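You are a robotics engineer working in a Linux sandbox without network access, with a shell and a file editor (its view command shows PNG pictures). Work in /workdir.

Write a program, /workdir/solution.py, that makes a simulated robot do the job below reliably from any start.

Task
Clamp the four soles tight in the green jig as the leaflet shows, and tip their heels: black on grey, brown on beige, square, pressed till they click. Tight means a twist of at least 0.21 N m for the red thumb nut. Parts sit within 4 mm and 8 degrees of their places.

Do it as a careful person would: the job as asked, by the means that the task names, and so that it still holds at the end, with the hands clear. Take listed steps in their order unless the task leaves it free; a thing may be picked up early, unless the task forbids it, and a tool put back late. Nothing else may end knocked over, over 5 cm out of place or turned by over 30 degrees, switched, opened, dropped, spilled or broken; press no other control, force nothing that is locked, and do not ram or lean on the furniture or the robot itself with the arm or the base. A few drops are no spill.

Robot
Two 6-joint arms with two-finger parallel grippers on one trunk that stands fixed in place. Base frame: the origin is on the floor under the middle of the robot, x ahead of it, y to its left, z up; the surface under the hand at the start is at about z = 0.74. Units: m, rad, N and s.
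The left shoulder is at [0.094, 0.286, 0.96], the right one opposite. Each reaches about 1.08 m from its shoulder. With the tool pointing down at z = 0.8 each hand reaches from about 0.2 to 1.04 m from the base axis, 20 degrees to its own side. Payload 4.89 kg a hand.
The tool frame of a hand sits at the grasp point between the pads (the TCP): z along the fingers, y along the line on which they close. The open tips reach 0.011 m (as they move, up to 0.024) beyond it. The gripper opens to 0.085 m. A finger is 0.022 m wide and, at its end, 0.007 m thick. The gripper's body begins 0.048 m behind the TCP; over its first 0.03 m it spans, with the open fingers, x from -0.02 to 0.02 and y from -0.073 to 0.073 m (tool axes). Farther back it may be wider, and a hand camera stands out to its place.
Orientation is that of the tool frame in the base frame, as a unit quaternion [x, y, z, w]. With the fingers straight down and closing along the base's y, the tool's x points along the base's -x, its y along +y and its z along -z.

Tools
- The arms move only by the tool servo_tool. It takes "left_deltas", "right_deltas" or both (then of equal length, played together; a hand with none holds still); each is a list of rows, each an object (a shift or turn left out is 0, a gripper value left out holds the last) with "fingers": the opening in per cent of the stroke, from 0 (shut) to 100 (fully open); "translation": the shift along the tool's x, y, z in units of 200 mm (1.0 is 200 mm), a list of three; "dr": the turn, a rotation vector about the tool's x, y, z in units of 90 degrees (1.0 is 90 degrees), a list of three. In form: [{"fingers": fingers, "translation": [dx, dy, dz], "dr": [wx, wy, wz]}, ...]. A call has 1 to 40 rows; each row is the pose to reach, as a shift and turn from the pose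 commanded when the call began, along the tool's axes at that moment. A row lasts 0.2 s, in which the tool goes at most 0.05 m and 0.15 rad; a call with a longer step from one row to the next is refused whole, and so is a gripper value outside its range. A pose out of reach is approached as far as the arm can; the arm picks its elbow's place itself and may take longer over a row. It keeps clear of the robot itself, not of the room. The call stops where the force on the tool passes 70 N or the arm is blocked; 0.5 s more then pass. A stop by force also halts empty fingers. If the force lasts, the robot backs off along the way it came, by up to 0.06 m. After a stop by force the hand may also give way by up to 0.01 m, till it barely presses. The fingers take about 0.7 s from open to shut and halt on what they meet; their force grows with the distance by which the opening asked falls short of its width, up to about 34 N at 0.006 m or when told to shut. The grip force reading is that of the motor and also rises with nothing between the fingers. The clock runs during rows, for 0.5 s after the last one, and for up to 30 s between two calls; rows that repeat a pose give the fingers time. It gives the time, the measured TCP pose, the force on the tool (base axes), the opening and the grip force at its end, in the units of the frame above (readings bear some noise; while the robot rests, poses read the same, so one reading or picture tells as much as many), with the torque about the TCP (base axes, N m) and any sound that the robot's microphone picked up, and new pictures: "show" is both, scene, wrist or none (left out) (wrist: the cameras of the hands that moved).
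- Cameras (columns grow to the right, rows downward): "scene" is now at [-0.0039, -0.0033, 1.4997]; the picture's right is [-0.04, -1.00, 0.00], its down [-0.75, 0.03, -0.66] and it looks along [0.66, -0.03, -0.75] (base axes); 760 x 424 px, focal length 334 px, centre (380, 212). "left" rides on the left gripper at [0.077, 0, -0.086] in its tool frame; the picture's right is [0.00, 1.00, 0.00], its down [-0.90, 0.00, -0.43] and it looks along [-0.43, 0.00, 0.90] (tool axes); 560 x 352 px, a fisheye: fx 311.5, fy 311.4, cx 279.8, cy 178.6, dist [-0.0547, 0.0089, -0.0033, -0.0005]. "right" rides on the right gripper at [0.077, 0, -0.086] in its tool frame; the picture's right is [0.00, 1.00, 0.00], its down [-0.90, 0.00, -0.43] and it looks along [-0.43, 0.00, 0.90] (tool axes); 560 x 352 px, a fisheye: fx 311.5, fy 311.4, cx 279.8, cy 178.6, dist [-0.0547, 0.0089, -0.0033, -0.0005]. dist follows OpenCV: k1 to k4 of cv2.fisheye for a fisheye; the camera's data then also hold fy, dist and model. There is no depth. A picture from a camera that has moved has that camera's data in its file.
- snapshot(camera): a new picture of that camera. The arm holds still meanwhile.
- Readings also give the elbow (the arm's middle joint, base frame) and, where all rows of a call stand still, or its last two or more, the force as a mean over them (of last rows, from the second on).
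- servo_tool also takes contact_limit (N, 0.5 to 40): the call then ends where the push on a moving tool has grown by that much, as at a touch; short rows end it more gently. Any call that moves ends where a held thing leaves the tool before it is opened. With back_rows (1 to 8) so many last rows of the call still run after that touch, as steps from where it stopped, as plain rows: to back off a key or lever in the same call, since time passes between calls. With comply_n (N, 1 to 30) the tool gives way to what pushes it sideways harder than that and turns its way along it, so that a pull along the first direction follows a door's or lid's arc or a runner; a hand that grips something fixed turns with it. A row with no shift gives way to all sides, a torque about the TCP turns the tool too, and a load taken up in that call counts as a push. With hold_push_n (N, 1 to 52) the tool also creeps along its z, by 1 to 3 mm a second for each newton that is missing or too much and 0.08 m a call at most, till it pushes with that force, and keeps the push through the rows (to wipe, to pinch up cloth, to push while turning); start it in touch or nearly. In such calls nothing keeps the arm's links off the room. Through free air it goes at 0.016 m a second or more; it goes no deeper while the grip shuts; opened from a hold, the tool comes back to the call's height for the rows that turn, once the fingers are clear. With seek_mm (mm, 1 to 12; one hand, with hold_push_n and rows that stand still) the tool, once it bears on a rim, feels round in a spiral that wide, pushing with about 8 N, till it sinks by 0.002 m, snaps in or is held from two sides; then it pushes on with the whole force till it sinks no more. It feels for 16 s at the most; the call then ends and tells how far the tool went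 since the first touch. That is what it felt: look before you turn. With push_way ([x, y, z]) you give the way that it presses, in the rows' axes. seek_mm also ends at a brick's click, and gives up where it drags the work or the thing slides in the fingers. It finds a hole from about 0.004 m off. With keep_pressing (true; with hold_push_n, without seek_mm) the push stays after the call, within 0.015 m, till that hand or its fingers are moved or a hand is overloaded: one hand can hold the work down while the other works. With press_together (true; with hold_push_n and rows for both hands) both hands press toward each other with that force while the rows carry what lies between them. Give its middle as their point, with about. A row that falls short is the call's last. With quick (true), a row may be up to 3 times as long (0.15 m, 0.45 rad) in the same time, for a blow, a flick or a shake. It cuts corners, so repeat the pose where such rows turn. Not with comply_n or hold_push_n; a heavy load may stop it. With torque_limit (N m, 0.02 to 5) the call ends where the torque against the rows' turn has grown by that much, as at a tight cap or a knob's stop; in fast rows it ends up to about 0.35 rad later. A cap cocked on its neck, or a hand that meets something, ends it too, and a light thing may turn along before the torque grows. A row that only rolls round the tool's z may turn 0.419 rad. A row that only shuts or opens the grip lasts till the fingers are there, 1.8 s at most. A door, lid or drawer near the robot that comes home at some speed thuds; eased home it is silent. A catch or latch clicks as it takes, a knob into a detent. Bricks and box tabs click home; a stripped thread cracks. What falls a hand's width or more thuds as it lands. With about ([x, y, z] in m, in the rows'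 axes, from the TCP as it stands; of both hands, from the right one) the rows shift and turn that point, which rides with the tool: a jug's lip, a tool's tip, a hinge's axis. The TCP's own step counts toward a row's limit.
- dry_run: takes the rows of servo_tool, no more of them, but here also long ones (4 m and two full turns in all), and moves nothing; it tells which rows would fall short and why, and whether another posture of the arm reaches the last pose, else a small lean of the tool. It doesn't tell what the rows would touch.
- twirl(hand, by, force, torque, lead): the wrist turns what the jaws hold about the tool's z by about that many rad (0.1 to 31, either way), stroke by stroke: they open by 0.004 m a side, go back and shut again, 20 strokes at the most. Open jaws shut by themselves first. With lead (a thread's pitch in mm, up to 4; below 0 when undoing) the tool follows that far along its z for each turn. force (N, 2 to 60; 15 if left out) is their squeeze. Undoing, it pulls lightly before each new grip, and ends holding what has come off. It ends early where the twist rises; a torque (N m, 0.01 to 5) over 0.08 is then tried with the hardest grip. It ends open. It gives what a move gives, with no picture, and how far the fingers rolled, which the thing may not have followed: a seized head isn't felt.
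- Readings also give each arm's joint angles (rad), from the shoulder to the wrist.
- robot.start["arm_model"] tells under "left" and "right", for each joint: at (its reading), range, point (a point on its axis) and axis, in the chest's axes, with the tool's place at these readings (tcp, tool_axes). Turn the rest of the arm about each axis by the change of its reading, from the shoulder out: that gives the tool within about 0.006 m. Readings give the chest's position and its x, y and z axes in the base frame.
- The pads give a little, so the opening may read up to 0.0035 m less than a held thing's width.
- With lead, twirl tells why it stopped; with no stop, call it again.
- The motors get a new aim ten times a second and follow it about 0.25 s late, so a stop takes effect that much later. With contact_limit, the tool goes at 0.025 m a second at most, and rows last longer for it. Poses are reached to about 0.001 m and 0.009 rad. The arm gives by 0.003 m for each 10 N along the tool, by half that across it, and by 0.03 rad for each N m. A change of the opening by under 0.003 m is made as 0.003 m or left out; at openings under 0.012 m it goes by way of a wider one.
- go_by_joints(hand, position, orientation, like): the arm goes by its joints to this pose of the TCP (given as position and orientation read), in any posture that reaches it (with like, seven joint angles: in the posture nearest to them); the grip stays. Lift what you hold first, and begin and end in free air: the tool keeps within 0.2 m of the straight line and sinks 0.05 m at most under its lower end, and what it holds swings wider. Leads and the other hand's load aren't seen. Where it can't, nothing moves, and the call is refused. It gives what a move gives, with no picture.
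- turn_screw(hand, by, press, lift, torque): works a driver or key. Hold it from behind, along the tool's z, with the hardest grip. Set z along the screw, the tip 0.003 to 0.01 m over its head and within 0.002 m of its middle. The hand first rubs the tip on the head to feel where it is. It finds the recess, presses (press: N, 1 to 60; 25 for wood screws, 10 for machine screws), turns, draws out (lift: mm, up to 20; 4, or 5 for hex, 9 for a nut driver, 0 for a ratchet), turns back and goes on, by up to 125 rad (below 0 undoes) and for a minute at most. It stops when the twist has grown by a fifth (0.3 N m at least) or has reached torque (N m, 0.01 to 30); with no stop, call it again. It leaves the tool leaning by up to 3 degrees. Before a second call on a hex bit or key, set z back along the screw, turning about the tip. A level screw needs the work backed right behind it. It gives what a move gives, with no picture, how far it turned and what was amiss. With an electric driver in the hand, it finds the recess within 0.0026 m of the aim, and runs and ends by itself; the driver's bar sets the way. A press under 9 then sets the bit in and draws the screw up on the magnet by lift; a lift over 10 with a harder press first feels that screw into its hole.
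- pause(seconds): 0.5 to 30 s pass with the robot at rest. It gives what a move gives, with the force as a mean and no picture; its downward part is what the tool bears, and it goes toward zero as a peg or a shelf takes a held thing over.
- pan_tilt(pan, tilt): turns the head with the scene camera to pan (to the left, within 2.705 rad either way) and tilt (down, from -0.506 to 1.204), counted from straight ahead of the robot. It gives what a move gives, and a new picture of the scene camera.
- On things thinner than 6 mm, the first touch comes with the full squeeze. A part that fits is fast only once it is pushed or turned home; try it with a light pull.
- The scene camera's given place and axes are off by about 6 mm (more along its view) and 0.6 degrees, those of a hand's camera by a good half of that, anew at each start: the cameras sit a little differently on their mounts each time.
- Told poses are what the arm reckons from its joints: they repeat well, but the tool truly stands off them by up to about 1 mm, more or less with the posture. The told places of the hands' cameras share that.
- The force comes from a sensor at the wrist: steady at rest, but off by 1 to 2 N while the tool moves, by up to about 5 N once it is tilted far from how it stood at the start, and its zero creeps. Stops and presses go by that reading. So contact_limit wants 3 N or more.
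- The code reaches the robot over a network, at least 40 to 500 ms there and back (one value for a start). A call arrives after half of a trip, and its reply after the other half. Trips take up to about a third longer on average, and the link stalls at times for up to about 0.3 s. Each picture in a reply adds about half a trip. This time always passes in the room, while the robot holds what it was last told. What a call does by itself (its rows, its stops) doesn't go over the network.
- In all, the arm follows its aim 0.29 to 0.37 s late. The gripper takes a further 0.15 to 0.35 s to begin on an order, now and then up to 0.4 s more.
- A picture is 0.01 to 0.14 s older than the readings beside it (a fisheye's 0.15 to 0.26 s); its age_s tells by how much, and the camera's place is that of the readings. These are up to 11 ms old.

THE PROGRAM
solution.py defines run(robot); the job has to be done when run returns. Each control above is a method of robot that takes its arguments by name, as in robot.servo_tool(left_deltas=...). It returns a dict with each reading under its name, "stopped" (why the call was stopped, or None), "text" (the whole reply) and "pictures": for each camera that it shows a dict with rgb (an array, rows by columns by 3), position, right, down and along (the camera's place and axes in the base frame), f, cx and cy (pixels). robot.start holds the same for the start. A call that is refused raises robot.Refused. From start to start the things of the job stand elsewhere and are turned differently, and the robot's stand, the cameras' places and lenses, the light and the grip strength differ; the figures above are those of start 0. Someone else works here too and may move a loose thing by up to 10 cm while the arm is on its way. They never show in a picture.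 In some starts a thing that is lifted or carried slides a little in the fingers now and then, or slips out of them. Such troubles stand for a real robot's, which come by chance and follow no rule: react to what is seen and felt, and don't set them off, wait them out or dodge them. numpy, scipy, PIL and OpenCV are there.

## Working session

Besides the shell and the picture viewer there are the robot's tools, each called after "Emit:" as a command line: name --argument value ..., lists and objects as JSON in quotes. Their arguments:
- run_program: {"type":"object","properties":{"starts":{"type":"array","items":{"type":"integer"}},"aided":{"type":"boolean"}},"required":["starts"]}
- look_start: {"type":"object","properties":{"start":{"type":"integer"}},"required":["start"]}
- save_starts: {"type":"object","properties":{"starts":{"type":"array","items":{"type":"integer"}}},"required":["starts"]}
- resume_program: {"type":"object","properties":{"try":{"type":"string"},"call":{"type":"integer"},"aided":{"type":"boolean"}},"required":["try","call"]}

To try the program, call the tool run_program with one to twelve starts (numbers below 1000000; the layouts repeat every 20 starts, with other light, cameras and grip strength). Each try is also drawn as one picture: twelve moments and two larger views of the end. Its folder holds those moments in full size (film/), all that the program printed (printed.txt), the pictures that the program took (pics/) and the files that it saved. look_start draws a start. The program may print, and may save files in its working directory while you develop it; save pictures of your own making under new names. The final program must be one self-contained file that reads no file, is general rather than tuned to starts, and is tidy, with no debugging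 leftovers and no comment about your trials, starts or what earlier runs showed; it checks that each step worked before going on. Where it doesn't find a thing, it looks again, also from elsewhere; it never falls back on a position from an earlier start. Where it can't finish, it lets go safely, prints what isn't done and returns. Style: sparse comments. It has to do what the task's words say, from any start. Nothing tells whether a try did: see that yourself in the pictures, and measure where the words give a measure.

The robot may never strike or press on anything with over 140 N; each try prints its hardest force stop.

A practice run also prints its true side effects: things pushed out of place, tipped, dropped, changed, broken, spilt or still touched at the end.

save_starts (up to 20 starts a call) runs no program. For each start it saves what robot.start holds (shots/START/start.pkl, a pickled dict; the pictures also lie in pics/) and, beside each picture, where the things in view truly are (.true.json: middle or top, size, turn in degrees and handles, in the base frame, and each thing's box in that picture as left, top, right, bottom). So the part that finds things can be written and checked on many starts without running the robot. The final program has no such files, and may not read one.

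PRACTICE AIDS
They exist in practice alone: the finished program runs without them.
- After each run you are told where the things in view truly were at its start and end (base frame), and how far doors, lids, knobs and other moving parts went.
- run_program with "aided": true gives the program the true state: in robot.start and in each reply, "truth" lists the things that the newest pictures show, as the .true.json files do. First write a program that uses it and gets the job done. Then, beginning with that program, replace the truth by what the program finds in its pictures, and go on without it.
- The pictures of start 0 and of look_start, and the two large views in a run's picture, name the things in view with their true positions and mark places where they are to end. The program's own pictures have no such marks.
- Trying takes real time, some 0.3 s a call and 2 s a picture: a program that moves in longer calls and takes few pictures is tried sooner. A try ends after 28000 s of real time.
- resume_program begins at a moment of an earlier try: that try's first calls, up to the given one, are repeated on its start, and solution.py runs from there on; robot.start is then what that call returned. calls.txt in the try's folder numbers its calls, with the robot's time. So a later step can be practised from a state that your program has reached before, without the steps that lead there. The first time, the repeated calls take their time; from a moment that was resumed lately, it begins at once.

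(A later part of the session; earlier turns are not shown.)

```bash
cd /workdir && cat src/a_models.py
```

```text
# ---------------------------------------------------------------- the kit
# The jig's frame lies on its plate between the studs, x toward the heels.

PLATE = box((-0.172, 0.103), (-0.19, 0.19), (-0.012, 0))
JIG_TOP = TABLE + 0.012
SLOTS = (0.1425, 0.0475, -0.0475, -0.1425)
STUDS = (0.095, -0.095)
JIG_SOLIDS = ([PLATE, box((-0.171, -0.142), (-0.185, 0.185), (0, 0.011))]
              + [cylinder(x, slot + y, 0.004, (0, 0.011))
                 for slot in SLOTS for x, y in ((0.058, 0.03), (0.058, -0.03), (0.092, 0))]
              + [cylinder(0, y, radius, (0, top)) for y in STUDS for radius, top in ((0.009, 0.012), (0.004, 0.042))])
JIG_MARKS = ([(cylinder(0.0618, slot, 0.023, [0], 32), "tan") for slot in SLOTS]
             + [(cylinder(-0.109, slot, 0.017, [0], 32), colour) for slot, colour in zip(SLOTS, ("white", "yellow") * 2)])
RING = np.array([0.1056, 0, 0.0457])
LABEL = np.array([-0.0702, 0, 0.016])
SOLE_WIDTHS = ((-0.121, 0.021), (-0.09, 0.033), (-0.07, 0.039), (-0.045, 0.043), (-0.02, 0.041), (0.0, 0.033),
               (0.025, 0.023), (0.05, 0.022), (0.09, 0.025), (0.11, 0.021), (0.125, 0.009))


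class Thing:
    """A loose thing.

    solids: what to keep clear of. marks: outlines and colours that a top view shows, sought at these yaws and levels.
    parts: what is fitted to the pictures, the pose giving by about the leeway; a true fit has at least this support.
    frame: the jig's pose as the arm that last saw the thing reckons it. seen: measured closely and left alone since.
    """
    cell, yaws, levels = 0.004, [0.0], [TABLE]
    leeway, support = (0.002, 0.002, 0.002, 0.0, 0.0, 0.1), 0.6

    def __init__(self, name):
        self.name, self.pose, self.frame = name, None, None
        self.seen = self.fast = False

    @property
    def place(self):
        return self.pose[:3, 3]

    def standing(self):
        return [] if self.pose is None else [apply(self.pose, solid) for solid in self.solids]

    def belongs(self, in_jig):
        return True

    def parts_at(self, pose):
        return self.parts

    def guesses(self, pose):
        return [(pose, self.leeway)]

    def upsets(self, pose):
        """Guesses for the case that it lies tipped over where this pose fits it badly."""
        return []


class Part(Thing):
    """A thing that goes to a seat in the jig, in any of its turns, and rests up to `proud` above it till made fast.

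    The pads close on the point, their ends one of the depths below it; held, it reads between the widths.
    """
    point, alongs, rolls, distance, partings = np.zeros(3), [0.0], [0.0], 0.14, None
    turns, proud, play, slant, askew = [0.0], 0.0, 0.003, 0.025, 0.09
    touch, pace, graze, shy = 5, 0.002, 4, 0.0035

    def __init__(self, name, seat=None):
        super().__init__(name)
        self.seat, self.failed_grasps = seat, []

    def off_seat(self, pose=None):
        return inverse(self.frame @ self.seat) @ (self.pose if pose is None else pose)

    def over_seat(self, pose):
        return self.frame is not None and self.seat is not None and math.hypot(*self.off_seat(pose)[:2, 3]) < 0.006

    def sits(self):
        """Whether it is believed to be in its seat."""
        if self.pose is None or not self.over_seat(self.pose):
            return False
        off = self.off_seat()
        square = min(abs(wrapped(heading(off) - turn)) for turn in self.turns) < self.askew
        return square and tilt(off) < self.slant and math.hypot(*off[:2, 3]) < self.play and -0.004 < off[2, 3] < self.proud + 0.004

    def upright(self):
        return tilt(self.pose) < 0.3

    def body(self):
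        return np.vstack([skin(solid, 0.006) for solid in self.solids])

    def grip_axes(self):
        return [self.pose[:3, 1], -self.pose[:3, 1]]

    def righting(self, hold):
        """The roll of the tool with which it is laid down from a rough hold."""
        return 0.0

    def leans(self):
        return 0.0, 0.15, -0.15, 0.3, -0.3, 0.45

    def ways_down(self, hold):
        """Pitches of the tool for setting it down, each with a cost."""
        return [(-lean_of(hold), 0.0)]


def lean_of(hold):
    """How far a held thing is tipped about the closing line while the fingers point down."""
    return math.atan2(hold[0, 2], -hold[2, 2])


class Sole(Part):
    """Its frame lies under its middle, x toward the heel."""
    yaws, levels = np.radians(np.arange(0, 360, 4)), [TABLE + 0.004, JIG_TOP + 0.01]
    leeway, support = (0.002, 0.002, 0.002, 0.003, 0.015, 0.03), 0.7
    solids = [np.vstack([box([x], (-width, width), (0, top)) for x, width in SOLE_WIDTHS[first:last]])
              for first, last, top in ((0, 6, 0.017), (5, 7, 0.016), (6, 8, 0.012), (7, 11, 0.01))]
    solids += [cylinder(0.1, 0, 0.023, (0, 0.026)), box((0.097, 0.114), (-0.0085, 0.0085), (0, RING[2]))]
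    room = [box((-0.14, 0.02), (-0.052, 0.052), [0]), box((0.005, 0.053), (-0.06, 0.06), [0]), box((0, 0.143), (-0.035, 0.035), [0])]
    depths, alongs = (0.0045, 0.002), (0.0, -0.01, 0.012)
    openings, partings, width, widths = (0.078, 0.068, 0.06), (0.06,), 0.036, (0.028, 0.056)

    def __init__(self, hand, colour, slot):
        super().__init__(f"{hand} {colour} sole", placed([-0.0387, slot, 0]))
        self.point = np.array([0.029, 0.0016 if hand == "left" else -0.0016, 0.008])
        label = circle(LABEL, 0.017, 32), "white" if hand == "left" else "yellow"
        self.parts = [label, (circle(RING, 0.00535), "steel")]
        rim = [(x, side * width, 0.016) for side in (1, -1) for x, width in SOLE_WIDTHS[:9][::side]]
        self.marks = [(np.array(rim), colour), label]

    def guesses(self, pose):
        level = placed(pose[:3, 3], heading(pose))
        others = [level @ placed(LABEL, yaw, pitch) @ placed(-LABEL)
                  for pitch in (0, -0.06, 0.06) for yaw in np.radians([0, 3, -3, 6, -6, 9, -9])]
        return [(guess, self.leeway) for guess in [unrolled(pose)] + others]

    def upsets(self, pose):
        line = (RING - LABEL) / np.linalg.norm(RING - LABEL)
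        return [pose @ rigid(turned(roll * line), LABEL) @ placed(-LABEL) for roll in (0.33, -0.33)]


class Bar(Part):
    yaws, levels = np.radians(np.arange(0, 180, 2)), [TABLE + 0.01, JIG_TOP + 0.025]
    leeway, support = (0.002, 0.002, 0.002, 0.003, 0.03, 0.05), 0.62
    solids = [box((-0.175, 0.175), (-0.012, 0.012), (-0.007, 0.007))]
    room = [box((-0.18, 0.18), (-0.016, 0.016), [0]), box((-0.02, 0.02), (-0.034, 0.034), [0])]
    marks = [(solids[0][1::2], "steel")]
    parts = marks + [(cylinder(x, 0, 0.0045, [0.0062]), "hole") for x in STUDS]
    depths, rolls, turns = (0.005, 0.002, -0.001), (0.0, 0.12, -0.12), (0.0, math.pi)
    openings, width, widths = (0.036, 0.031), 0.024, (0.018, 0.027)

    def __init__(self):
        super().__init__("clamp bar", placed([0, 0, 0.021], math.pi / 2))

    def over_seat(self, pose):
        return abs(pose[2, 1]) < 0.12 and super().over_seat(pose)

    def parts_at(self, pose):
        if abs(pose[2, 2]) > 0.5:
            return self.marks if self.over_seat(pose) else self.parts
        narrow = [math.copysign(0.012, pose[2, 1])]
        return [(box(span, narrow, (-0.007, 0.007)), "steel") for span in ((-0.175, 0.175), (-0.175, -0.13), (0.13, 0.175))]

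    def guesses(self, pose):
        if self.over_seat(pose):
            return [(unrolled(pose), (0.0, *self.leeway[1:]))]
        return [(unrolled(pose) @ placed([x, 0, 0]), self.leeway) for x in (0, 0.005, -0.005, 0.01, -0.01, 0.015, -0.015)]

    def upsets(self, pose):
        return [unrolled(pose) @ placed([x, y, 0.003], roll=roll)
                for x in (0, 0.007, -0.007) for y in (0, 0.005, -0.005) for roll in (0.4, -0.4, 0.85, -0.85, math.pi / 2)]

    def grip_axes(self):
        return [axis for axis in super().grip_axes() if abs(axis[2]) < 0.3]

    def righting(self, hold):
        return np.clip(wrapped(math.atan2(hold[1, 2], -hold[2, 2]), math.pi), -0.75, 0.75)


class Small(Part):
    """A flat head on a stem, which may topple and lie at one of the rests; its frame lies in the middle of the head."""
    cell, distance, play, slant, pace, graze = 0.002, 0.075, 0.004, 0.33, 0.001, 1.5
    room = [box((-0.04, 0.04), (-0.04, 0.04), [0])]

    def guesses(self, pose):
        yaw = heading(pose) if abs(pose[2, 2]) > 0.9 else 0.0
        leans = (0.0, 0.1) if self.over_seat(pose) and self.off_seat(pose)[2, 3] > 0.002 else (0.0,)
        return [(placed(pose[:3, 3], yaw + more), (0.002, 0.002, 0.002, lean, lean, 0.3)) for lean in leans for more in self.yaws]

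    def body(self):
        return np.vstack(self.solids)

    def grip_axes(self):
        axes = [side * self.pose[:3, axis] for axis in (0, 1) for side in (1, -1)]
        return [axis for axis in axes if abs(axis[2]) < 0.72]

    def leans(self):
        return super().leans() + (() if self.upright() else (-0.5, -0.65, -0.8, -0.95, -1.1))

    def ways_down(self, hold):
        rests = [side * rest for rest in self.rests for side in (1, -1) if rest < tilt(self.pose) + 0.3]
        return [(wrapped(rest - lean_of(hold)), 3 * abs(rest)) for rest in [0.0] + rests]


class Nut(Small):
    levels, rests = TABLE + np.array([0.011, 0.025, 0.04, 0.055]), [math.pi / 2, math.pi]
    solids = [cylinder(0, 0, 0.0148, (-0.0056, 0.0062), 24), cylinder(0, 0, 0.008, (-0.0126, 0))]
    parts = [(cylinder(0, 0, 0.0148, (-0.0052, 0.0062), 32), "red")]
    marks = [(cylinder(0, 0, 0.013, [0.005]), "red")]
    depths, openings, width, widths = (0.0085, 0.006, 0.004), (0.044, 0.037), 0.029, (0.026, 0.032)
    turns, proud, askew, touch = np.radians(np.arange(0, 360, 30)), 0.007, math.pi, 4

    def __init__(self, stud):
        super().__init__("red nut", placed([0, stud, 0.0408]))
        self.twists = 0

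    def grip_axes(self):
        across = np.cross(UP, self.pose[:3, 2])
        if np.linalg.norm(across) < 0.3:
            return list(circle(np.zeros(3), 1, 12))
        return [side * across / np.linalg.norm(across) for side in (1, -1)]

    def stem_shows(self, view, pose):
        """How well the picture bears out the hub's end and the hole's mouth."""
        def redness(height, radius):
            ring = apply(pose, circle(height * UP, radius))
            return likeness(view.sample(view.tones, view.project(ring)[None]), "red").mean()

        facing = pose[:3, 2] @ view.toward(pose[:3, 3])
        mouth = 0.0062 if facing < 0 else -0.0126
        return redness(-0.0116, 0.007) + abs(facing) * (redness(mouth, 0.0052) - redness(mouth, 0.003))


class Tip(Small):
    yaws, levels = np.radians([0, 30, 60]), TABLE + np.array([0.004, 0.015, 0.027, 0.04])
    support, rests = 0.52, [0.98, 1.45, math.pi / 2, math.pi]
    solids = [np.vstack([box((-x, x), (-y, y), (-0.0024, 0.0024)) for x, y in ((0.0089, 0.008), (0.008, 0.0089))]),
              cylinder(0, 0, 0.0015, (-0.0142, 0), 8)]
    depths, openings, width, widths = (0.0055, 0.004, 0.0025, 0.001), (0.028, 0.023), 0.018, (0.0155, 0.02)
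    turns, proud, askew, touch, shy = np.radians([0, 90, 180, 270]), 0.0055, 0.11, 3, 0.002

    def __init__(self, colour):
        super().__init__(f"{colour} tip")
        head = np.vstack([box((-x, x), (-y, y), (-0.001, 0.0022)) for x, y in ((0.0087, 0.0077), (0.0077, 0.0087))])
        self.parts, self.marks = [(head, colour)], [(cylinder(0, 0, 0.007, [0.002]), colour + "ish")]

    def stem_shows(self, view, pose):
        """How clearly the picture shows the peg as a streak; behind the head it needn't."""
        ray = view.toward(pose[:3, 3])
        across = np.cross(pose[:3, 2], ray)
        peg = apply(pose, np.linspace(-0.004, -0.012, 9)[:, None] * UP)
        lines = peg[:, None] + np.linspace(-0.0045, 0.0045, 19)[:, None] * across / np.linalg.norm(across)
        profile = view.sample(view.tones, view.project(lines)).mean(0)
        left, right = profile[6:13] - profile[:7], profile[6:13] - profile[12:]
        streak = np.linalg.norm(np.minimum(np.abs(left), np.abs(right)) * (left * right > 0), axis=1).max()
        return max(streak, 0.1) if pose[:3, 2] @ ray < -0.7 else streak


class Holder(Thing):
    yaws = np.radians(np.arange(0, 180, 5))
    support = 0.5
    solids = [box((-0.08, 0.08), (-0.02, 0.02), (0, 0.012))]
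    solids += [cylinder(x, 0, 0.0054, (0, 0.026)) for x in (-0.054, -0.018, 0.018, 0.054)]
    marks = [(solids[0], "beige")]
    parts = marks + [(socket[16:], "steel") for socket in solids[1:]]


class Leaflet(Thing):
    """It stands behind the jig, so far to the side; its frame lies in the middle of its front foot."""
    yaws = np.radians(np.arange(-30, 31, 2))
    leeway, support = (0.003, 0.0, 0.0, 0.0, 0.0, 0.03), 0.3
    solids = [box((0.193 * part, 0.2), (-0.21, 0.21), (0, 0.265 * (part + 0.0125))) for part in np.arange(0, 1, 0.0125)]
    marks = [(box((0, 0.04), (-0.21, 0.21), [0.002]), "steel")]
    parts = [(np.vstack([box([0], (-0.21, 0.21), [0]), box([0.03], (-0.21, 0.21), [0.041])]), "steel")]

    def __init__(self, name, aside):
        super().__init__(name)
        self.aside = aside

    def belongs(self, in_jig):
        return in_jig[0, 3] > 0.148 and self.aside[0] <= abs(in_jig[1, 3]) < self.aside[1]

    def guesses(self, pose):
        return [(pose @ placed([x, 0, 0]), self.leeway) for x in (0, 0.007, -0.007)]
```

```bash
cd /workdir && cat src/b_view.py src/c_fit.py src/c_search.py; cat dev/odd.py; cat dev/exp_debug.py
```

```text
# ---------------------------------------------------------------- cameras

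# Mean and spread of log(red / green), log(blue / green) and log brightness, the last against the table's.
COLOURS = {
    "table": ((-0.27, 0.19, 0.0), (0.13, 0.1, 1.1)),
    "jig": ((-0.35, -0.10, -0.15), (0.17, 0.09, 0.9)),
    "white": ((0.0, -0.02, 0.65), (0.1, 0.09, 0.45)),
    "yellow": ((0.16, -1.1, 0.25), (0.17, 0.55, 0.5)),
    "tan": ((0.16, -0.32, 0.05), (0.1, 0.11, 0.55)),
    "beige": ((0.22, -0.36, 0.05), (0.1, 0.13, 0.7)),
    "grey": ((0.02, 0.12, -0.3), (0.09, 0.07, 0.5)),
    "steel": ((0.0, 0.0, 0.3), (0.09, 0.08, 0.6)),
    "black": ((0.01, 0.05, -0.85), (0.12, 0.1, 0.7)),
    "brown": ((0.45, -0.27, -0.5), (0.18, 0.18, 0.7)),
    "blackish": ((-0.05, 0.05, -0.96), (0.21, 0.11, 0.72)),
    "brownish": ((0.4, -0.21, -0.55), (0.23, 0.25, 0.6)),
    "red": ((1.1, -0.1, -0.5), (0.5, 0.25, 0.9)),
    "hole": ((0.0, 0.05, -1.5), (0.3, 0.3, 1.2)),
}


def likeness(tones, colour):
    mean, spread = np.array(COLOURS[colour], np.float32)
    return 1 / (1 + (((tones - mean) / spread) ** 2).sum(-1) ** 3)


def tones_of(rgb):
    """The picture's log colours, freed of the cast and exposure that the table and jig show."""
    red, green, blue = np.moveaxis(np.log(cv2.GaussianBlur(rgb, (0, 0), 0.8) + 4), -1, 0)
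    tones = np.stack([red - green, blue - green, (red + green + blue) / 3], -1)
    off = np.vstack([tones[::4, ::4].reshape(-1, 3) - COLOURS[name][0] for name in ("table", "jig")])
    cast = np.zeros(3)
    for width in (0.14, 0.1, 0.07):
        near = np.linalg.norm((off - cast)[:, :2], axis=1) < width
        cast = np.median(off[near], 0) if near.any() else cast
    return (tones - cast).astype(np.float32)


def picture_axes(picture):
    u, _, vt = np.linalg.svd(np.array([picture["right"], picture["down"], picture["along"]], float).T)
    return u @ vt


class Lens:
    """Where a hand's camera sits: a shift from the grasp point and a small turn, in the camera's axes."""

    def __init__(self, picture, grasp_point):
        self.told = np.r_[(picture["position"] - np.array(grasp_point)) @ picture_axes(picture), 0, 0, 0]
        self.mount = self.told.copy()


class View:
    def __init__(self, picture, lens=None, tool=None, opening=0.0):
        self.rgb = picture["rgb"].astype(np.float32)
        self.tones = tones_of(self.rgb)
        self.focus = np.array([picture["f"], picture.get("fy", picture["f"])])
        self.centre = np.array([picture["cx"], picture["cy"]])
        self.bend = picture.get("dist")
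        self.told = rigid(picture_axes(picture), picture["position"] if lens is None else tool[:3, 3])
        self.lens, self.tool, self.opening = lens, tool, opening
        self.place()
        self.mask_hand()

    def place(self):
        mount = np.zeros(6) if self.lens is None else self.lens.mount
        self.pose = self.told @ rigid(turned(mount[3:]), mount[:3])
        self.eye = self.pose[:3, 3]

    def mask_hand(self):
        """Marks the pixels that the hand leaves open."""
        hidden = np.zeros(self.rgb.shape[:2], np.uint8)
        for solid in finger_solids(self.opening) if self.lens else ():
            cv2.fillConvexPoly(hidden, cv2.convexHull(self.project(apply(self.tool, skin(solid, 0.02))).astype(np.int32)), 1)
        self.open = 1 - cv2.dilate(hidden, np.ones((9, 9))).astype(np.float32)

    def bent(self, angle):
        return np.polyval([*self.bend[::-1], 1], angle * angle)

    def project(self, points):
        local = (np.asarray(points, float) - self.eye) @ self.pose[:3, :3]
        if self.bend is None:
            scale = 1 / np.maximum(local[..., 2], 1e-6)
        else:
            across = np.hypot(local[..., 0], local[..., 1]) + 1e-12
            angle = np.minimum(np.arctan2(across, local[..., 2]), 1.4)
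            scale = angle * self.bent(angle) / across
        return self.centre + self.focus * local[..., :2] * scale[..., None]

    def grain(self):
        """For each pixel, the form that tells how clearly an edge runs across a given normal."""
        dx, dy = (cv2.Sobel(self.tones, -1, *order, scale=1 / 8) for order in ((1, 0), (0, 1)))
        form = np.stack([(dx * dx).sum(-1), 2 * (dx * dy).sum(-1), (dy * dy).sum(-1)], -1)
        return form / (form[..., :1] + form[..., 2:] + 0.0016) * self.open[..., None]

    def toward(self, point):
        return (point - self.eye) / np.linalg.norm(point - self.eye)

    def shows(self, points):
        return self.sample(self.open, self.project(points)[None])[0]

    def sample(self, layer, pixels):
        pixels = np.clip(pixels, -9, 9999).astype(np.float32)
        return cv2.remap(layer, pixels[..., 0], pixels[..., 1], cv2.INTER_LINEAR)


# ---------------------------------------------------------------- fitting shapes to pictures

def outline(view, pose, solid):
    """Points along the outline of a convex solid, in its own frame, with their pixels and outward normals."""
    rays = apply(pose, solid) - view.eye
    toward = rays.mean(0) / np.linalg.norm(rays.mean(0))
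    flat = rays @ np.linalg.svd(toward[None])[2][1:].T / np.maximum(rays @ toward, 1e-4)[:, None]
    corners = solid[cv2.convexHull(flat.astype(np.float32) * 1000, returnPoints=False)[:, 0]]
    corners = np.vstack([corners, corners[:1]])
    run = np.r_[0, np.linalg.norm(np.diff(view.project(apply(pose, corners)), axis=0), axis=1).cumsum()]
    count = int(np.clip(run[-1] / 2.5, 12, 150))
    at = (np.arange(count) + 0.5) / count * run[-1]
    points, ahead = (np.stack([np.interp(at + step, run, axis) for axis in corners.T], 1) for step in (0, 0.05))
    pixels = view.project(apply(pose, points))
    normals = (view.project(apply(pose, ahead)) - pixels)[:, ::-1] * [1, -1]
    normals /= np.linalg.norm(normals, axis=1, keepdims=True) + 1e-12
    return points, pixels, normals * np.sign(((pixels - pixels.mean(0)) * normals).sum())


class Edges:
    """Where a view shows the rim of a solid's colour, within reach (pixels) of its outline."""

    def __init__(self, view, pose, solid, colour, reach):
        points, pixels, normals = outline(view, pose, solid)
        steps = np.arange(-reach - 2, reach + 2.1, 0.5)
        lines = pixels[:, None] + steps[:, None] * normals[:, None]
        seen = view.sample(view.open, lines).min(1) > 0.9
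        along = normals[:, None, ::-1] * [1, -1]
        rgb = sum(view.sample(view.rgb, lines + shift * along) for shift in (-1, 0, 1)) / 3
        alike = likeness(view.sample(view.tones, lines), colour)
        slope = np.linalg.norm(rgb[:, 5:-3] - rgb[:, 3:-5], axis=-1)
        rim = alike[:, :-8] - alike[:, 8:]
        best = (slope * (rim + 0.1 * alike[:, :-8])).argmax(1)
        rows = np.arange(len(best))
        near = np.abs(np.arange(slope.shape[1]) - best[:, None]) <= 3
        weight = near * np.maximum(slope - 0.6 * slope[rows, best, None], 0) + 1e-9
        found = seen & (rim[rows, best] > 0.25)
        self.view, self.tried = view, seen.sum()
        self.points, self.normals = points[found], normals[found]
        self.offsets = ((pixels * normals).sum(1) + weight @ steps[4:-4] / weight.sum(1))[found]

    def misses(self, pose):
        return (self.view.project(apply(pose, self.points)) * self.normals).sum(1) - self.offsets


def nudged(pose, change):
    return pose @ rigid(turned(change[3:]), change[:3])


def solve(misses, leeway, scale):
    """The change, held within about the leeway, that makes the misses least; far misses count little."""
    change = np.zeros(len(leeway))
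    for _ in range(5):
        now = misses(change * leeway)
        slopes = np.stack([(misses((change + 1e-3 * unit) * leeway) - now) / 1e-3 if free else 0 * now
                           for unit, free in zip(np.eye(len(leeway)), leeway)], 1)
        weighted = slopes.T / (1 + (now / scale) ** 2)
        change -= np.linalg.solve(weighted @ slopes + np.eye(len(leeway)), weighted @ now + change)
    return change * leeway


def fit(views, pose, parts, leeway, reaches=(6, 3, 2)):
    """Moves the pose till the parts' outlines lie on the pictures' edges; also gives the share that do."""
    for reach in reaches:
        edges = [[Edges(view, pose, solid, colour, reach) for view in views] for solid, colour in parts]
        found = [(index, edge) for index, part in enumerate(edges) for edge in part if len(edge.points)]
        if not found:
            return pose, 0.0

        def misses(change):
            moved, swell = nudged(pose, change[:6]), change[6:]
            return np.concatenate([edge.misses(moved) + swell[index] for index, edge in found])

        pose = nudged(pose, solve(misses, np.r_[leeway, [0.2] * len(parts)], reach / 4)[:6])
    return pose, np.mean([support(part, pose) for part in edges])


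def support(edges, pose):
    good = sum((1 / (1 + edge.misses(pose) ** 4)).sum() for edge in edges)
    return good / max(sum(edge.tried for edge in edges), 10)


def slide(views, pose, solids, step, count):
    """Shifts two joined solids on a grid till their silhouette lies best on edges of any colour; gives how well, too."""
    shifts = step * np.stack(np.meshgrid(*[np.arange(-count, count + 1)] * 3), -1).reshape(-1, 3)
    scores = 0
    for view in views:
        rims = [outline(view, pose, solid)[1:] for solid in solids]
        outer = [((pixels[:, None] - others) * normals).sum(-1).max(1) > 0.5 for (pixels, _), (others, normals) in zip(rims, rims[::-1])]
        pixels, normals = (np.vstack(values)[np.concatenate(outer)] for values in zip(*rims))
        moves = view.project(pose[:3, 3] + shifts) - view.project(pose[:3, 3])
        reach = np.abs(moves).max() + 0.01
        half = int(np.clip(reach / 1.2, 3, 15))
        grid = np.stack(np.meshgrid(*[np.linspace(-reach, reach, 2 * half + 1)] * 2), -1).reshape(-1, 1, 2)
        weights = np.float32(normals[:, [0, 0, 1]] * normals[:, [0, 1, 1]] / len(normals))
        chart = view.sample(view.grain, grid + pixels).reshape(2 * half + 1, 2 * half + 1, -1) @ weights.ravel()
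        scores = scores + view.sample(chart, (moves / reach + 1)[None] * half)[0] / len(views)
    return shifted(pose, shifts[scores.argmax()]), scores.max()


def tumble(views, place, solids):
    """The pose of a small thing that may lie any way up near this place, with how well its silhouette shows."""
    rough = [slide(views, placed(place, *np.radians([yaw, pitch])), solids, 0.0012, 7)
             for pitch in (0, 30, 56, 90, 124, 150, 180) for yaw in range(0, 360 if pitch % 180 else 90, 15)]
    fine = []
    for pose, _ in sorted(rough, key=lambda found: -found[1])[:4]:
        best = slide(views, pose, solids, 0.0004, 3)
        for angle, axis, side in itertools.product((0.16, 0.08, 0.04), np.eye(3), (1, -1)):
            other = slide(views, best[0] @ rigid(turned(side * angle * axis), 0), solids, 0.0004, 3)
            best = max(best, other, key=lambda found: found[1])
        fine.append(best)
    return max(fine, key=lambda found: found[1])


def calibrate(views, jig):
    """Finds the camera's seat on the hand and the jig's pose together, from the marks on the jig."""
    lens = views[0].lens
    leeway = np.array([0.003, 0.003, 0.003, 0.005, 0.005, 0.005, 0.01, 0.01, 0, 0, 0, 0.03])
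    for reach in (20, 12, 6, 3, 2):
        edges = [Edges(view, jig, solid, colour, reach) for view in views for solid, colour in JIG_MARKS]
        mount = lens.mount

        def misses(change):
            lens.mount = mount + change[:6]
            for view in views:
                view.place()
            return np.concatenate([edge.misses(nudged(jig, change[6:])) for edge in edges])

        change = solve(misses, leeway, reach / 4)
        misses(change)
        jig = nudged(jig, change[6:])
    for view in views:
        view.mask_hand()
    return jig, support(edges, jig)


# ---------------------------------------------------------------- searching

class Plan:
    """Views laid over each other as a map of the table between two corners."""

    def __init__(self, views, low, high, cell):
        self.views, self.low, self.cell, self.laid = views, np.array(low[:2]), cell, {}
        self.xs, self.ys = (np.arange(low[axis], high[axis], cell) for axis in (0, 1))

    def grid(self, height):
        return np.stack(np.broadcast_arrays(self.xs[:, None], self.ys, height), -1)

    def lay(self, height):
        """For each view, its tones at this height and how much they count."""
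        if height not in self.laid:
            grid = self.grid(height)
            self.laid = {height: []}
            for view in self.views:
                pixels = view.project(grid)
                weight = view.sample(view.open, pixels) / ((grid - view.eye) ** 2).sum(-1) ** 2
                self.laid[height].append((view.sample(view.tones, pixels), weight.astype(np.float32)))
        return self.laid[height]

    def layer(self, colour, height, doubt=1e-3):
        """How like the colour the views are; where they weigh little against the doubt, it fades."""
        laid = self.lay(height)
        return sum(likeness(tones, colour) * weight for tones, weight in laid) / (sum(weight for _, weight in laid) + doubt)

    def bare(self, height):
        """Where some view shows table or jig through this height, and where any view reaches."""
        laid = self.lay(height)
        bare = [(likeness(tones, "table") + likeness(tones, "jig") > 0.5) & (weight > 1) for tones, weight in laid]
        return np.any(bare, 0), np.any([weight > 1 for _, weight in laid], 0)

    def table_top(self, frame):
        """The corners of the rectangle, square to the frame, round the largest patch of table and jig."""
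        mask = self.layer("table", TABLE) + self.layer("jig", TABLE) > 0.5
        mask = cv2.morphologyEx(mask.astype(np.uint8), cv2.MORPH_OPEN, np.ones((5, 5)))
        patches = cv2.connectedComponents(cv2.dilate(mask, np.ones((11, 11))))[1] * mask
        points = apply(inverse(frame), self.grid(0)[patches == np.bincount(patches.ravel())[1:].argmax() + 1])
        return np.float32(apply(frame, box(*np.percentile(points, [0.1, 99.9], 0).T[:2], [0]))[[0, 1, 3, 2], :2])

    def strips(self, mask, top):
        """The mask as solids of this height."""
        steps = np.argwhere(np.diff(mask, axis=1, prepend=False, append=False)).reshape(-1, 4)
        return [box(self.low[0] + self.cell * (row + np.array([-0.5, 0.5])),
                    self.low[1] + self.cell * (np.array([first, last]) - 0.5), [top]) for row, first, _, last in steps]

    def stencil(self, corners, yaw):
        """Weighs what lies inside the outline against a band round it."""
        if len(np.unique(corners[:, 2])) > 1 or len(corners) == 4:
            corners = corners[cv2.convexHull(corners[:, :2].astype(np.float32), returnPoints=False)[:, 0]]
        corners = apply(placed([0, 0, 0], yaw), corners)[:, 1::-1] / self.cell
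        half = int(np.abs(corners).max()) + 5
        inside = np.zeros((2 * half + 1,) * 2, np.float32)
        cv2.fillPoly(inside, [np.rint((corners + half) * 16).astype(np.int32)], 1, shift=4)
        band = cv2.dilate(inside, np.ones((7, 7))) - inside
        return inside / inside.sum() - 0.7 * band / band.sum()

    def matches(self, marks, yaws, levels, least, allowed=None):
        """Poses at which the marks show, best first."""
        best = np.zeros((len(self.xs), len(self.ys)), np.float32)
        how, doubt = np.zeros(best.shape + (2,)), 20 if self.views[0].lens else 1e-3
        for level in levels:
            layers = [self.layer(colour, level + corners[:, 2].max(), doubt) for corners, colour in marks]
            for yaw in yaws:
                scores = [cv2.filter2D(layer, -1, self.stencil(corners, yaw), borderType=cv2.BORDER_CONSTANT)
                          for layer, (corners, _) in zip(layers, marks)]
                score = 1 / np.mean(1 / np.maximum(scores, 1e-3), 0)
                how[score > best + 1e-3] = level, yaw
                best = np.maximum(best, score)
        peaks = np.argwhere((best == cv2.dilate(best, np.ones((11, 11)))) & (best > least))
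        found = [(placed([self.xs[i], self.ys[j], how[i, j, 0]], how[i, j, 1]), best[i, j]) for i, j in peaks]
        found = [(pose, score) for pose, score in found if allowed is None or allowed(pose)]
        return sorted(found, key=lambda match: -match[1])[:12]


def middles(thing, pose):
    return apply(pose, [solid.mean(0) for solid, _ in thing.parts_at(pose)])


def locate(views, thing, pose):
    """The best fit of the thing near this pose, with its support."""
    best = pose, thing.leeway, 0.0
    for guess, leeway in thing.guesses(pose):
        found, share = fit(views, guess, thing.parts_at(guess), leeway)
        if share > best[2] + 0.02:
            best = found, leeway, share
        if share > 0.8:
            break
    leeway = 0.003, 0.003, 0.003, 0.05, *thing.leeway[4:]
    for guess in thing.upsets(best[0]):
        if best[2] > 0.93:
            break
        found, share = fit(views, guess, thing.parts_at(guess), leeway)
        if share > best[2] + 0.04 and abs(found[2, 1]) > 0.12:
            best = found, leeway, share
    return fit(views, best[0], thing.parts_at(best[0]), best[1], (2, 2))
from svl import *
def odd(run):
    d=pickle.load(open('/workdir/runs/%s/odd.pkl'%run,'rb')); d['run']=run
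    d['pics']=[(f,json.load(open(f))) for f in sorted(glob.glob('/workdir/runs/%s/pics/*.json'%run)) if 'true' not in f]; return d
def sview(d,x):
    p=dict(x['pic']); f=min(d['pics'],key=lambda j:sum(np.abs(np.array(j[1][k])-p[k]).sum() for k in('position','right','along'))+abs(j[1].get('age_s',0)-p.get('age_s',0)))[0]; p['rgb']=cv2.imread(f[:-4]+'png')[:,:,::-1].copy(); return view(d['start'],dict(x,pic=p))
def state(d,s):
    b=Job(types.SimpleNamespace(start=d['start'])); b.jig,b.table,b.clutter=s['jig'],s['table'],s['clutter']
    for a in b.arms: a.jig=s['ajig']; a.sight=view(d['start'],dict(side=a.side,pic=d['start']['pictures'][a.side],tool=a.pose,w=.085,truth=None,mount=a.lens.mount))
    for t,p,se,f in zip(b.things,s['things'],s['seats'],s['frames']): t.pose,t.seat,t.frame=p,se,f
    return b,b.things[s['index']]
def show(specs,half=None):
    ims=[]
    for run,call in specs:
        d=odd(run); s=min(d['shots'],key=lambda s:abs(s['views'][-1]['call']-call)); b,th=state(d,s); h=half or (45 if isinstance(th,Small) else 220)
        for x in s['views']:
            v=sview(d,x); ims+=[crop(v,th,s['pose'],h,330)]
    sheet(ims,4)
if __name__=='__main__': show([(a.split(':')[0],int(a.split(':')[1])) for a in sys.argv[1:]])


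# ---- debug wrapper (development only)
import time as _time, pickle as _pickle
np.set_printoptions(precision=4, suppress=True, linewidth=200)
_S = dict(n=0, t=0, truth={}, shots=[], seeks=[], cpu=_time.process_time())
_HOVER = False
_print = print
_LOG = open('log.txt', 'w')
def _log(*a): _print('[%d %.0fs]' % (_S['n'], _S['t']), *a, file=_LOG, flush=True)
def print(*a): _log('!!', *a); _print(*a)
class _Robot:
    def __init__(s, r): s.r = r; s.start = r.start; s.Refused = r.Refused
    def __getattr__(s, name):
        def call(**k):
            _S['n'] += 1
            r = getattr(s.r, name)(**k); _S['t'] = r.get('t', _S['t'])
            extra = [l for l in r['text'].split('\n') if not l.startswith(('left_', 'right_', 'chest', 'head', 't:')) and 'pics/' not in l and 'picture' not in l and 'joints allow' not in l]
            opts = {a: b for a, b in k.items() if 'deltas' not in a and a not in ('show', 'push_way')}
            side = k.get('hand') or ('left' if 'left_deltas' in k else 'right')
            if extra or opts and name != 'pan_tilt' and list(opts) != ['contact_limit']:
                _log('   ', name, opts, side, np.array(r[side + '_position']), 'F', r[side + '_contact_force'], 'w', r[side + '_gripper_width'], '|'.join(e.split('; the commanded')[0].replace('the force on the tool changed by as much as was asked', 'touch') for e in extra)[:230])
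            return r
        return call
def _truth(thing, truth, pose):
    key = {'clamp bar': 'clamp bar', 'red nut': 'red thumb', 'tip holder': 'tip holder', 'leaflet': 'leaflet', 'black tip': 'black peg', 'brown tip': 'brown peg'}.get(thing.name, thing.name[:-5])
    ts = [t for t in truth or [] if key in t['name']]
    if not ts: return ''
    t = min(ts, key=lambda t: np.linalg.norm(t['centre'] - pose[:3, 3]))
    P = placed(t['centre'], np.radians(t['yaw']))
    if isinstance(thing, Sole): P = P @ placed([0, .0012 if 'left' in thing.name else -.0012, -.023], np.pi)
    if isinstance(thing, Small): P = shifted(P, pose[:3, 2] * (.006 if isinstance(thing, Tip) else .0033))
    per = {Sole: 360, Bar: 180, Tip: 90}.get(type(thing), .001)
    return 'TRUE err %s yaw %.1f tilt %s' % (np.round((pose - P)[:3, 3] * 1000, 1), wrapped(np.degrees(heading(pose)) - np.degrees(heading(P)), per), t['tilt'])
def _off(thing, pose, frame):
    if thing.seat is None or frame is None: return ''
    o = inverse(frame @ thing.seat) @ pose
    return 'seat %s %.1f' % (np.round(o[:3, 3] * 1000, 1), wrapped(np.degrees(heading(o)), 360 / len(thing.turns))) if np.linalg.norm(o[:3, 3]) < .03 else ''
def _wrap(cls, name, before=None, after=None):
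    old = getattr(cls, name)
    def new(self, *a, **k):
        if before: before(self, *a, **k)
        r = old(self, *a, **k)
        if after: after(self, r, *a, **k)
        return r
    setattr(cls, name, new)
def _pic(self, v):
    v.truth = self.reply.get('truth'); v.side = self.side
    v.shot = dict(side=self.side, pic={k: x for k, x in self.reply['pictures'][self.side].items() if k != 'rgb'}, tool=self.pose, w=self.opening, truth=v.truth, mount=self.lens.mount, call=_S['n'])
_wrap(Arm, 'picture', after=_pic)
def _state(self): return dict(jig=self.jig, ajig=self.jig, table=self.table, clutter=self.clutter, things=[t.pose for t in self.things], seats=[getattr(t, 'seat', None) for t in self.things], frames=[t.frame for t in self.things])
def _measured(self, r, views, thing, prior):
    import sys
    if sys._getframe(2).f_code.co_name != 'inspect': return
    arm = [a for a in self.arms if a.side == views[0].side][0]
    _log('  saw', thing.name, 'q%.2f' % r[1], r[0][:3, 3], 'yaw %.0f tilt %.1f' % (np.degrees(heading(r[0])), np.degrees(tilt(r[0]))), 'moved %.1f' % (1000 * np.linalg.norm(r[0][:3, 3] - thing.place)), _off(thing, r[0], arm.jig), _truth(thing, views[-1].truth, r[0]))
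    _S['shots'].append(dict(name=thing.name, index=self.things.index(thing), prior=thing.pose, pose=r[0], q=r[1], views=[v.shot for v in views], **_state(self)))
_wrap(Bench, 'measure', after=_measured)
_wrap(Bench, 'survey', after=lambda self, r: _pickle.dump(dict(clutter=self.clutter, table=self.table, jig=self.jig, things=[(t.name, t.pose) for t in self.things]), open('map%d.pkl' % self.rounds, 'wb')))
_wrap(Bench, 'survey', after=lambda self, r: _log('SURVEY jig', self.jig[:2, 3], [(t.name, None if t.pose is None else np.round(t.place, 3).tolist()) for t in self.things]))
def _searched(self, r, thing, plan):
    import sys
    if sys._getframe(2).f_code.co_name == 'seek':
        _S['seeks'].append(dict(name=thing.name, index=self.things.index(thing), at=plan.low + .3, far=[v.shot for v in plan.views], **_state(self)))
_wrap(Bench, 'search', after=_searched)
_wrap(Arm, 'grip', after=lambda self, r, o: _log('    shut on', self.opening, self.pose[:3, 3]) if o == 0 and self.opening < .0155 and __import__('sys')._getframe(2).f_code.co_name == 'take' else None)
_wrap(Bench, 'seek', before=lambda self, arm, t: _log('SEEK', t.name, t.place), after=lambda self, r, arm, t: _log('  found', t.place, 'tilt %.0f' % np.degrees(tilt(t.pose))))
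for _n in ('put', 'put_aside', 'tighten', 'press'):
    _wrap(Job, _n, before=lambda self, p, n=_n: _log(n.upper(), p.name, p.place, 'cpu %.0f' % (_time.process_time() - _S['cpu'])))
_wrap(Job, 'take', before=lambda self, arm, p, m: _log('  take', arm.side, m.grasp.tool[:3, 3], np.round(tool_angles(m.grasp.tool), 2), m.opening, '' if m.grasp.square else 'ROUGH', '->', m.release[:3, 3], np.round(tool_angles(m.release), 2), m.parting, m.seating),
      after=lambda self, r, arm, p, m: _log('  held w', arm.opening, 'off', np.round((arm.pose - m.grasp.tool)[:3, 3] * 1000, 1)))
def _hover(self, r, arm, g):
    t = ''
    if 'truth' in self.robot.start and _HOVER:
        arm.servo([{}], show='both'); t = _truth(arm.load, arm.reply['truth'], arm.pose @ arm.hold)
    _log('  hover off', np.round((arm.pose - g)[:3, 3] * 1000, 1), 'w', arm.opening, t)
_wrap(Job, 'carry', after=_hover)
_run = run
def run(robot):
    try: _run(_Robot(robot))
    finally:
        _log('END cpu %.0f' % (_time.process_time() - _S['cpu']))
        _pickle.dump(dict(start={k: v for k, v in robot.start.items()}, shots=_S['shots'], seeks=_S['seeks']), open('odd.pkl', 'wb'))
_wrap(Planner, 'drag', after=lambda self, r: _log('  DRAG', self.part.name, r[0].side, r[1][:3, 3], np.round(tool_angles(r[1]), 2), r[2]))
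```

```bash
cd /workdir && for r in 040_start565 040_start571; do echo == $r; grep -n -B8 -A6 -E "meet the other|at its end" runs/$r/log.txt | cut -c1-420 | head -60; done; ls runs/040_start565 | head; grep -h -E "out of reach|fell short|fall short" runs/03*/log.txt runs/040*/log.txt | cut -c1-330 | sed 's/^\[[0-9]* [0-9]*s\]//' | sort | uniq -c | sort -rn | head -30
```

```text
== 040_start565
288-[437 1744s]     servo_tool {} left [0.2941 0.0197 0.9093] F [-0.4, -1.1, -0.3] w 0.0851 hardest press of base, trunk or arm so far: 44 N|stops so far: 1
289-[438 1748s]     servo_tool {} left [0.3347 0.0197 0.91  ] F [-1.0, 0.0, 0.5] w 0.0851 hardest press of base, trunk or arm so far: 44 N|stops so far: 1
290-[439 1754s]     servo_tool {} left [0.3344 0.0201 0.9096] F [-0.4, -0.8, -0.1] w 0.0851 hardest press of base, trunk or arm so far: 44 N|stops so far: 1
291-[439 1754s]   found [ 0.3495 -0.0194  0.7488] tilt 90
292-[440 1759s]     servo_tool {} left [ 0.3495 -0.02    0.8238] F [0.4, -0.7, 1.1] w 0.0851 hardest press of base, trunk or arm so far: 44 N|stops so far: 1
293-[441 1763s]     servo_tool {} left [ 0.3494 -0.0198  0.8234] F [0.0, -0.6, 0.2] w 0.0851 hardest press of base, trunk or arm so far: 44 N|stops so far: 1
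294-[441 1763s]   saw brown tip q0.75 [ 0.3491 -0.0194  0.7492] yaw -107 tilt 90.0 moved 0.6  TRUE err [-0.3  0.   0.2] yaw 9.1 tilt 90
295-[441 1763s]   take left [ 0.3421 -0.0342  0.7691] [-2.01 -1.1  -0.  ] 0.028  -> [0.704  0.0525 0.822 ] [ 0.    0.47 -0.  ] 0.028 True
296:[442 1772s]     servo_tool {} left [ 0.3422 -0.0345  0.7995] F [0.7, -0.5, 0.3] w 0.0279 left hand out of reach, approached as far as the arm can: row 25 (row 25: the arm would meet the other arm; short by 0.001 m and 0.052 rad)|hardest press of base, trunk or arm so far: 44 N|stops so far: 1
297-[443 1774s]     servo_tool {} left [ 0.3423 -0.0338  0.7933] F [0.5, -0.7, 0.8] w 0.0279 hardest press of base, trunk or arm so far: 44 N|stops so far: 1
298-[444 1777s]     servo_tool {'contact_limit': 5} left [ 0.3422 -0.034   0.7686] F [0.0, -1.2, 0.8] w 0.0279 hardest press of base, trunk or arm so far: 44 N|stops so far: 1
299-[445 1778s]     servo_tool {} left [ 0.3421 -0.034   0.7687] F [0.3, -0.9, 1.0] w 0.0181 hardest press of base, trunk or arm so far: 44 N|stops so far: 1
300-[445 1778s]   held w 0.0181 off [ 0.   0.2 -0.4]
301-[446 1780s]     servo_tool {} left [ 0.3421 -0.0338  0.7839] F [0.6, -0.5, -0.4] w 0.0181 hardest press of base, trunk or arm so far: 44 N|stops so far: 1
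302:[447 1781s]     servo_tool {} left [ 0.3423 -0.0397  0.7836] F [0.2, -0.2, 0.6] w 0.0181 left hand out of reach, approached as far as the arm can: row 1 (row 1: the arm would meet the other arm; short by 0.008 m and 0.0 rad)|hardest press of base, trunk or arm so far: 44 N|stops so far: 1
303-[448 1785s]     servo_tool {} left [ 0.3923 -0.1031  0.7686] F [1.1, -1.5, 2.9] w 0.0181 hardest press of base, trunk or arm so far: 44 N|stops so far: 2, the hardest at 78 N|stopped in row 17 (left hand): the force on the tool passed its limit at 78 N (the readings are from after the stop)
304-[449 1786s]     servo_tool {} left [ 0.3921 -0.1021  0.7881] F [0.1, -1.3, 0.1] w 0.0181 hardest press of base, trunk or arm so far: 44 N|stops so far: 2, the hardest at 78 N
305-[450 1795s]     servo_tool {} left [ 0.6138 -0.1298  0.7887] F [-0.1, -1.1, 0.8] w 0.0181 hardest press of base, trunk or arm so far: 44 N|stops so far: 2, the hardest at 78 N
306-[451 1802s]     servo_tool {} left [0.7044 0.0526 0.8345] F [0.2, -0.6, 1.6] w 0.0181 hardest press of base, trunk or arm so far: 44 N|stops so far: 2, the hardest at 78 N
307-[452 1804s]     servo_tool {} left [0.7047 0.0526 0.8357] F [0.4, -1.0, 1.4] w 0.0181 hardest press of base, trunk or arm so far: 44 N|stops so far: 2, the hardest at 78 N
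308-[452 1804s]   hover off [ 0.3  0.1 13.9] w 0.0181 
== 040_start571
156-[368 1507s]     servo_tool {'contact_limit': 3} left [0.8237 0.2421 0.8306] F [-0.6, 0.0, 1.8] w 0.0 stopped in row 8 (left hand): touch
157-[369 1510s]     servo_tool {'hold_push_n': 20} left [0.8237 0.2418 0.8272] F [-5.6, 0.9, 18.6] w 0.0 heard: snap
158-[372 1518s]   saw black tip q0.70 [0.8235 0.2417 0.8006] yaw 1 tilt 0.0 moved 0.5 seat [-1.  -0.5  0.2] 0.8 TRUE err [ 0.5 -0.3 -0.4] yaw 0.7 tilt 0
159-[372 1518s] PUT black tip [ 0.4571 -0.0003  0.7535] cpu 86
160-[374 1525s]   saw right grey sole q0.95 [0.7193 0.1466 0.752 ] yaw 1 tilt 0.6 moved 0.2 seat [ 1.  -0.8 -0. ] 0.5 TRUE err [ 0.3 -0.6 -0. ] yaw 0.6 tilt 0
161-[376 1532s]   saw black tip q0.84 [ 0.457  -0.0002  0.7542] yaw -0 tilt 0.0 moved 0.7  TRUE err [-0.  -0.2  0.2] yaw -0.3 tilt 0
162-[376 1532s]   take left [ 0.457  -0.0002  0.7731] [-0.01 -0.   -0.  ] 0.028  -> [0.8241 0.1476 0.8257] [ 0.01  0.01 -0.  ] 0.028 True
163-[380 1541s]   held w 0.0179 off [ 0.4  0.1 -0.1]
164:[382 1551s]     servo_tool {} left [ 0.8058 -0.1294  0.7867] F [-1.0, -0.2, 0.4] w 0.0179 left hand out of reach, approached as far as the arm can: row 36 (row 36: joint 3 at its end (1 is at the shoulder); short by 0.005 m and 0.0 rad)
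165-[383 1554s]     servo_tool {} left [0.8037 0.0411 0.804 ] F [-0.5, -0.3, 0.0] w 0.0184 stops so far: 1, the hardest at 82 N|stopped in row 16 (left hand): the force on the tool passed its limit at 82 N (the readings are from after the stop)
166-[384 1556s]     servo_tool {} left [0.8033 0.0404 0.8387] F [-0.7, -0.3, 0.0] w 0.0184 stops so far: 1, the hardest at 82 N
167-[385 1560s]     servo_tool {} left [0.8242 0.1471 0.8397] F [-0.6, -0.2, 1.0] w 0.0184 stops so far: 1, the hardest at 82 N
168-[386 1561s]     servo_tool {} left [0.8241 0.1471 0.8397] F [-0.4, 0.0, 1.2] w 0.0184 stops so far: 1, the hardest at 82 N
169-[387 1563s]     servo_tool {} left [0.8251 0.1481 0.8396] F [-0.8, -0.4, 0.8] w 0.0184 stops so far: 1, the hardest at 82 N
170-[388 1564s]     servo_tool {} left [0.8251 0.148  0.8396] F [-0.8, 0.0, 0.8] w 0.0184 stops so far: 1, the hardest at 82 N
calls.txt
film
film.png
log.txt
map1.pkl
odd.pkl
pics
printed.txt
solution.py
      1  !! Trying to put the clamp bar in its place: a place is out of reach.
      1      servo_tool {} right [0.6901 0.1946 0.9066] F [0.9, -0.4, -0.5] w 0.0853 right hand out of reach, approached as far as the arm can: row 9 (row 9: joint 3 at its end (1 is at the shoulder); short by 0.001 m and 0.07 rad)
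      1      servo_tool {} right [ 0.4047 -0.2651  0.7869] F [0.2, 0.3, -0.8] w 0.0291 right hand out of reach, approached as far as the arm can: row 27 (row 27: the arm would meet the robot's body; short by 0.015 m and 0.0 rad)
      1      servo_tool {} right [ 0.4028 -0.282   0.783 ] F [-0.7, 2.3, -1.7] w 0.018 right hand out of reach, approached as far as the arm can: row 28 (row 28: the arm would meet the robot's body; short by 0.007 m and 0.052 rad)
      1      servo_tool {} right [ 0.3539 -0.1222  0.7808] F [1.2, 2.0, -0.3] w 0.0181 right hand out of reach, approached as far as the arm can: row 1 (row 1: the arm would meet the robot's body; short by 0.005 m and 0.0 rad)|hardest press of base, trunk or arm so far: 44 N|stops so far: 2, the hardest at 78 N
      1      servo_tool {} right [ 0.3529 -0.12    0.7672] F [0.2, 2.3, 0.0] w 0.0283 right hand out of reach, approached as far as the arm can: row 2 (row 2: the arm would meet the robot's body; short by 0.001 m and 0.052 rad)|hardest press of base, trunk or arm so far: 44 N|stops so far: 2, the hardest at 78 N
      1      servo_tool {} right [ 0.3529 -0.1199  0.7672] F [0.4, 2.3, -0.1] w 0.0283 right hand out of reach, approached as far as the arm can: row 1 (row 1: the arm would meet the robot's body; short by 0.001 m and 0.052 rad)|hardest press of base, trunk or arm so far: 44 N|stops so far: 2, the hardest at 78 N
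      1      servo_tool {} right [ 0.3529 -0.1199  0.7672] F [0.2, 2.1, 0.0] w 0.0283 right hand out of reach, approached as far as the arm can: row 1 (row 1: the arm would meet the robot's body; short by 0.001 m and 0.052 rad)|hardest press of base, trunk or arm so far: 44 N|stops so far: 2, the hardest at 78 N
      1      servo_tool {} right [ 0.3527 -0.1191  0.8013] F [0.7, 2.8, -0.6] w 0.0283 right hand out of reach, approached as far as the arm can: row 1 (row 1: the arm would meet the robot's body; short by 0.01 m and 0.105 rad)|hardest press of base, trunk or arm so far: 44 N|stops so far: 2, the hardest at 78 N
      1      servo_tool {} right [ 0.3527 -0.1191  0.8013] F [0.6, 2.6, -0.4] w 0.0283 right hand out of reach, approached as far as the arm can: row 1 (row 1: the arm would meet the robot's body; short by 0.005 m and 0.052 rad)|hardest press of base, trunk or arm so far: 44 N|stops so far: 2, the hardest at 78 N
      1      servo_tool {} right [ 0.3527 -0.1191  0.8013] F [0.4, 2.6, -0.4] w 0.0283 right hand out of reach, approached as far as the arm can: row 1 (row 1: the arm would meet the robot's body; short by 0.005 m and 0.052 rad)|hardest press of base, trunk or arm so far: 44 N|stops so far: 2, the hardest at 78 N
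      1      servo_tool {} right [ 0.3526 -0.1191  0.8013] F [0.5, 2.4, -0.4] w 0.0283 right hand out of reach, approached as far as the arm can: row 21 (row 21: the arm would meet the robot's body; short by 0.002 m and 0.105 rad)|hardest press of base, trunk or arm so far: 44 N|stops so far: 2, the hardest at 78 N
      1      servo_tool {} left [0.416  0.1959 0.8235] F [1.3, -2.1, 0.3] w 0.0851 left hand out of reach, approached as far as the arm can: row 3 (row 3: the arm would meet the robot's body; short by 0.032 m and 0.105 rad)
      1      servo_tool {} left [0.4004 0.2798 0.7858] F [0.8, -0.2, 0.4] w 0.0301 left hand out of reach, approached as far as the arm can: row 37 (row 37: the arm would meet the robot's body; short by 0.011 m and 0.035 rad)
      1      servo_tool {} left [0.3477 0.1294 0.8016] F [1.7, -0.7, -0.4] w 0.0853 left hand out of reach, approached as far as the arm can: row 4 (row 4: the arm would meet the robot's body; short by 0.026 m and 0.052 rad)
      1      servo_tool {} left [ 0.8058 -0.1294  0.7867] F [-1.0, -0.2, 0.4] w 0.0179 left hand out of reach, approached as far as the arm can: row 36 (row 36: joint 3 at its end (1 is at the shoulder); short by 0.005 m and 0.0 rad)
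      1      servo_tool {} left [ 0.7657 -0.1799  0.7943] F [-0.1, 0.0, 0.2] w 0.0179 left hand out of reach, approached as far as the arm can: row 40 (row 40: joint 3 at its end (1 is at the shoulder); short by 0.009 m and 0.0 rad)
      1      servo_tool {} left [ 0.3423 -0.0397  0.7836] F [0.2, -0.2, 0.6] w 0.0181 left hand out of reach, approached as far as the arm can: row 1 (row 1: the arm would meet the other arm; short by 0.008 m and 0.0 rad)|hardest press of base, trunk or arm so far: 44 N|stops so far: 1
      1      servo_tool {} left [ 0.3422 -0.0345  0.7995] F [0.7, -0.5, 0.3] w 0.0279 left hand out of reach, approached as far as the arm can: row 25 (row 25: the arm would meet the other arm; short by 0.001 m and 0.052 rad)|hardest press of base, trunk or arm so far: 44 N|stops so far: 1
```

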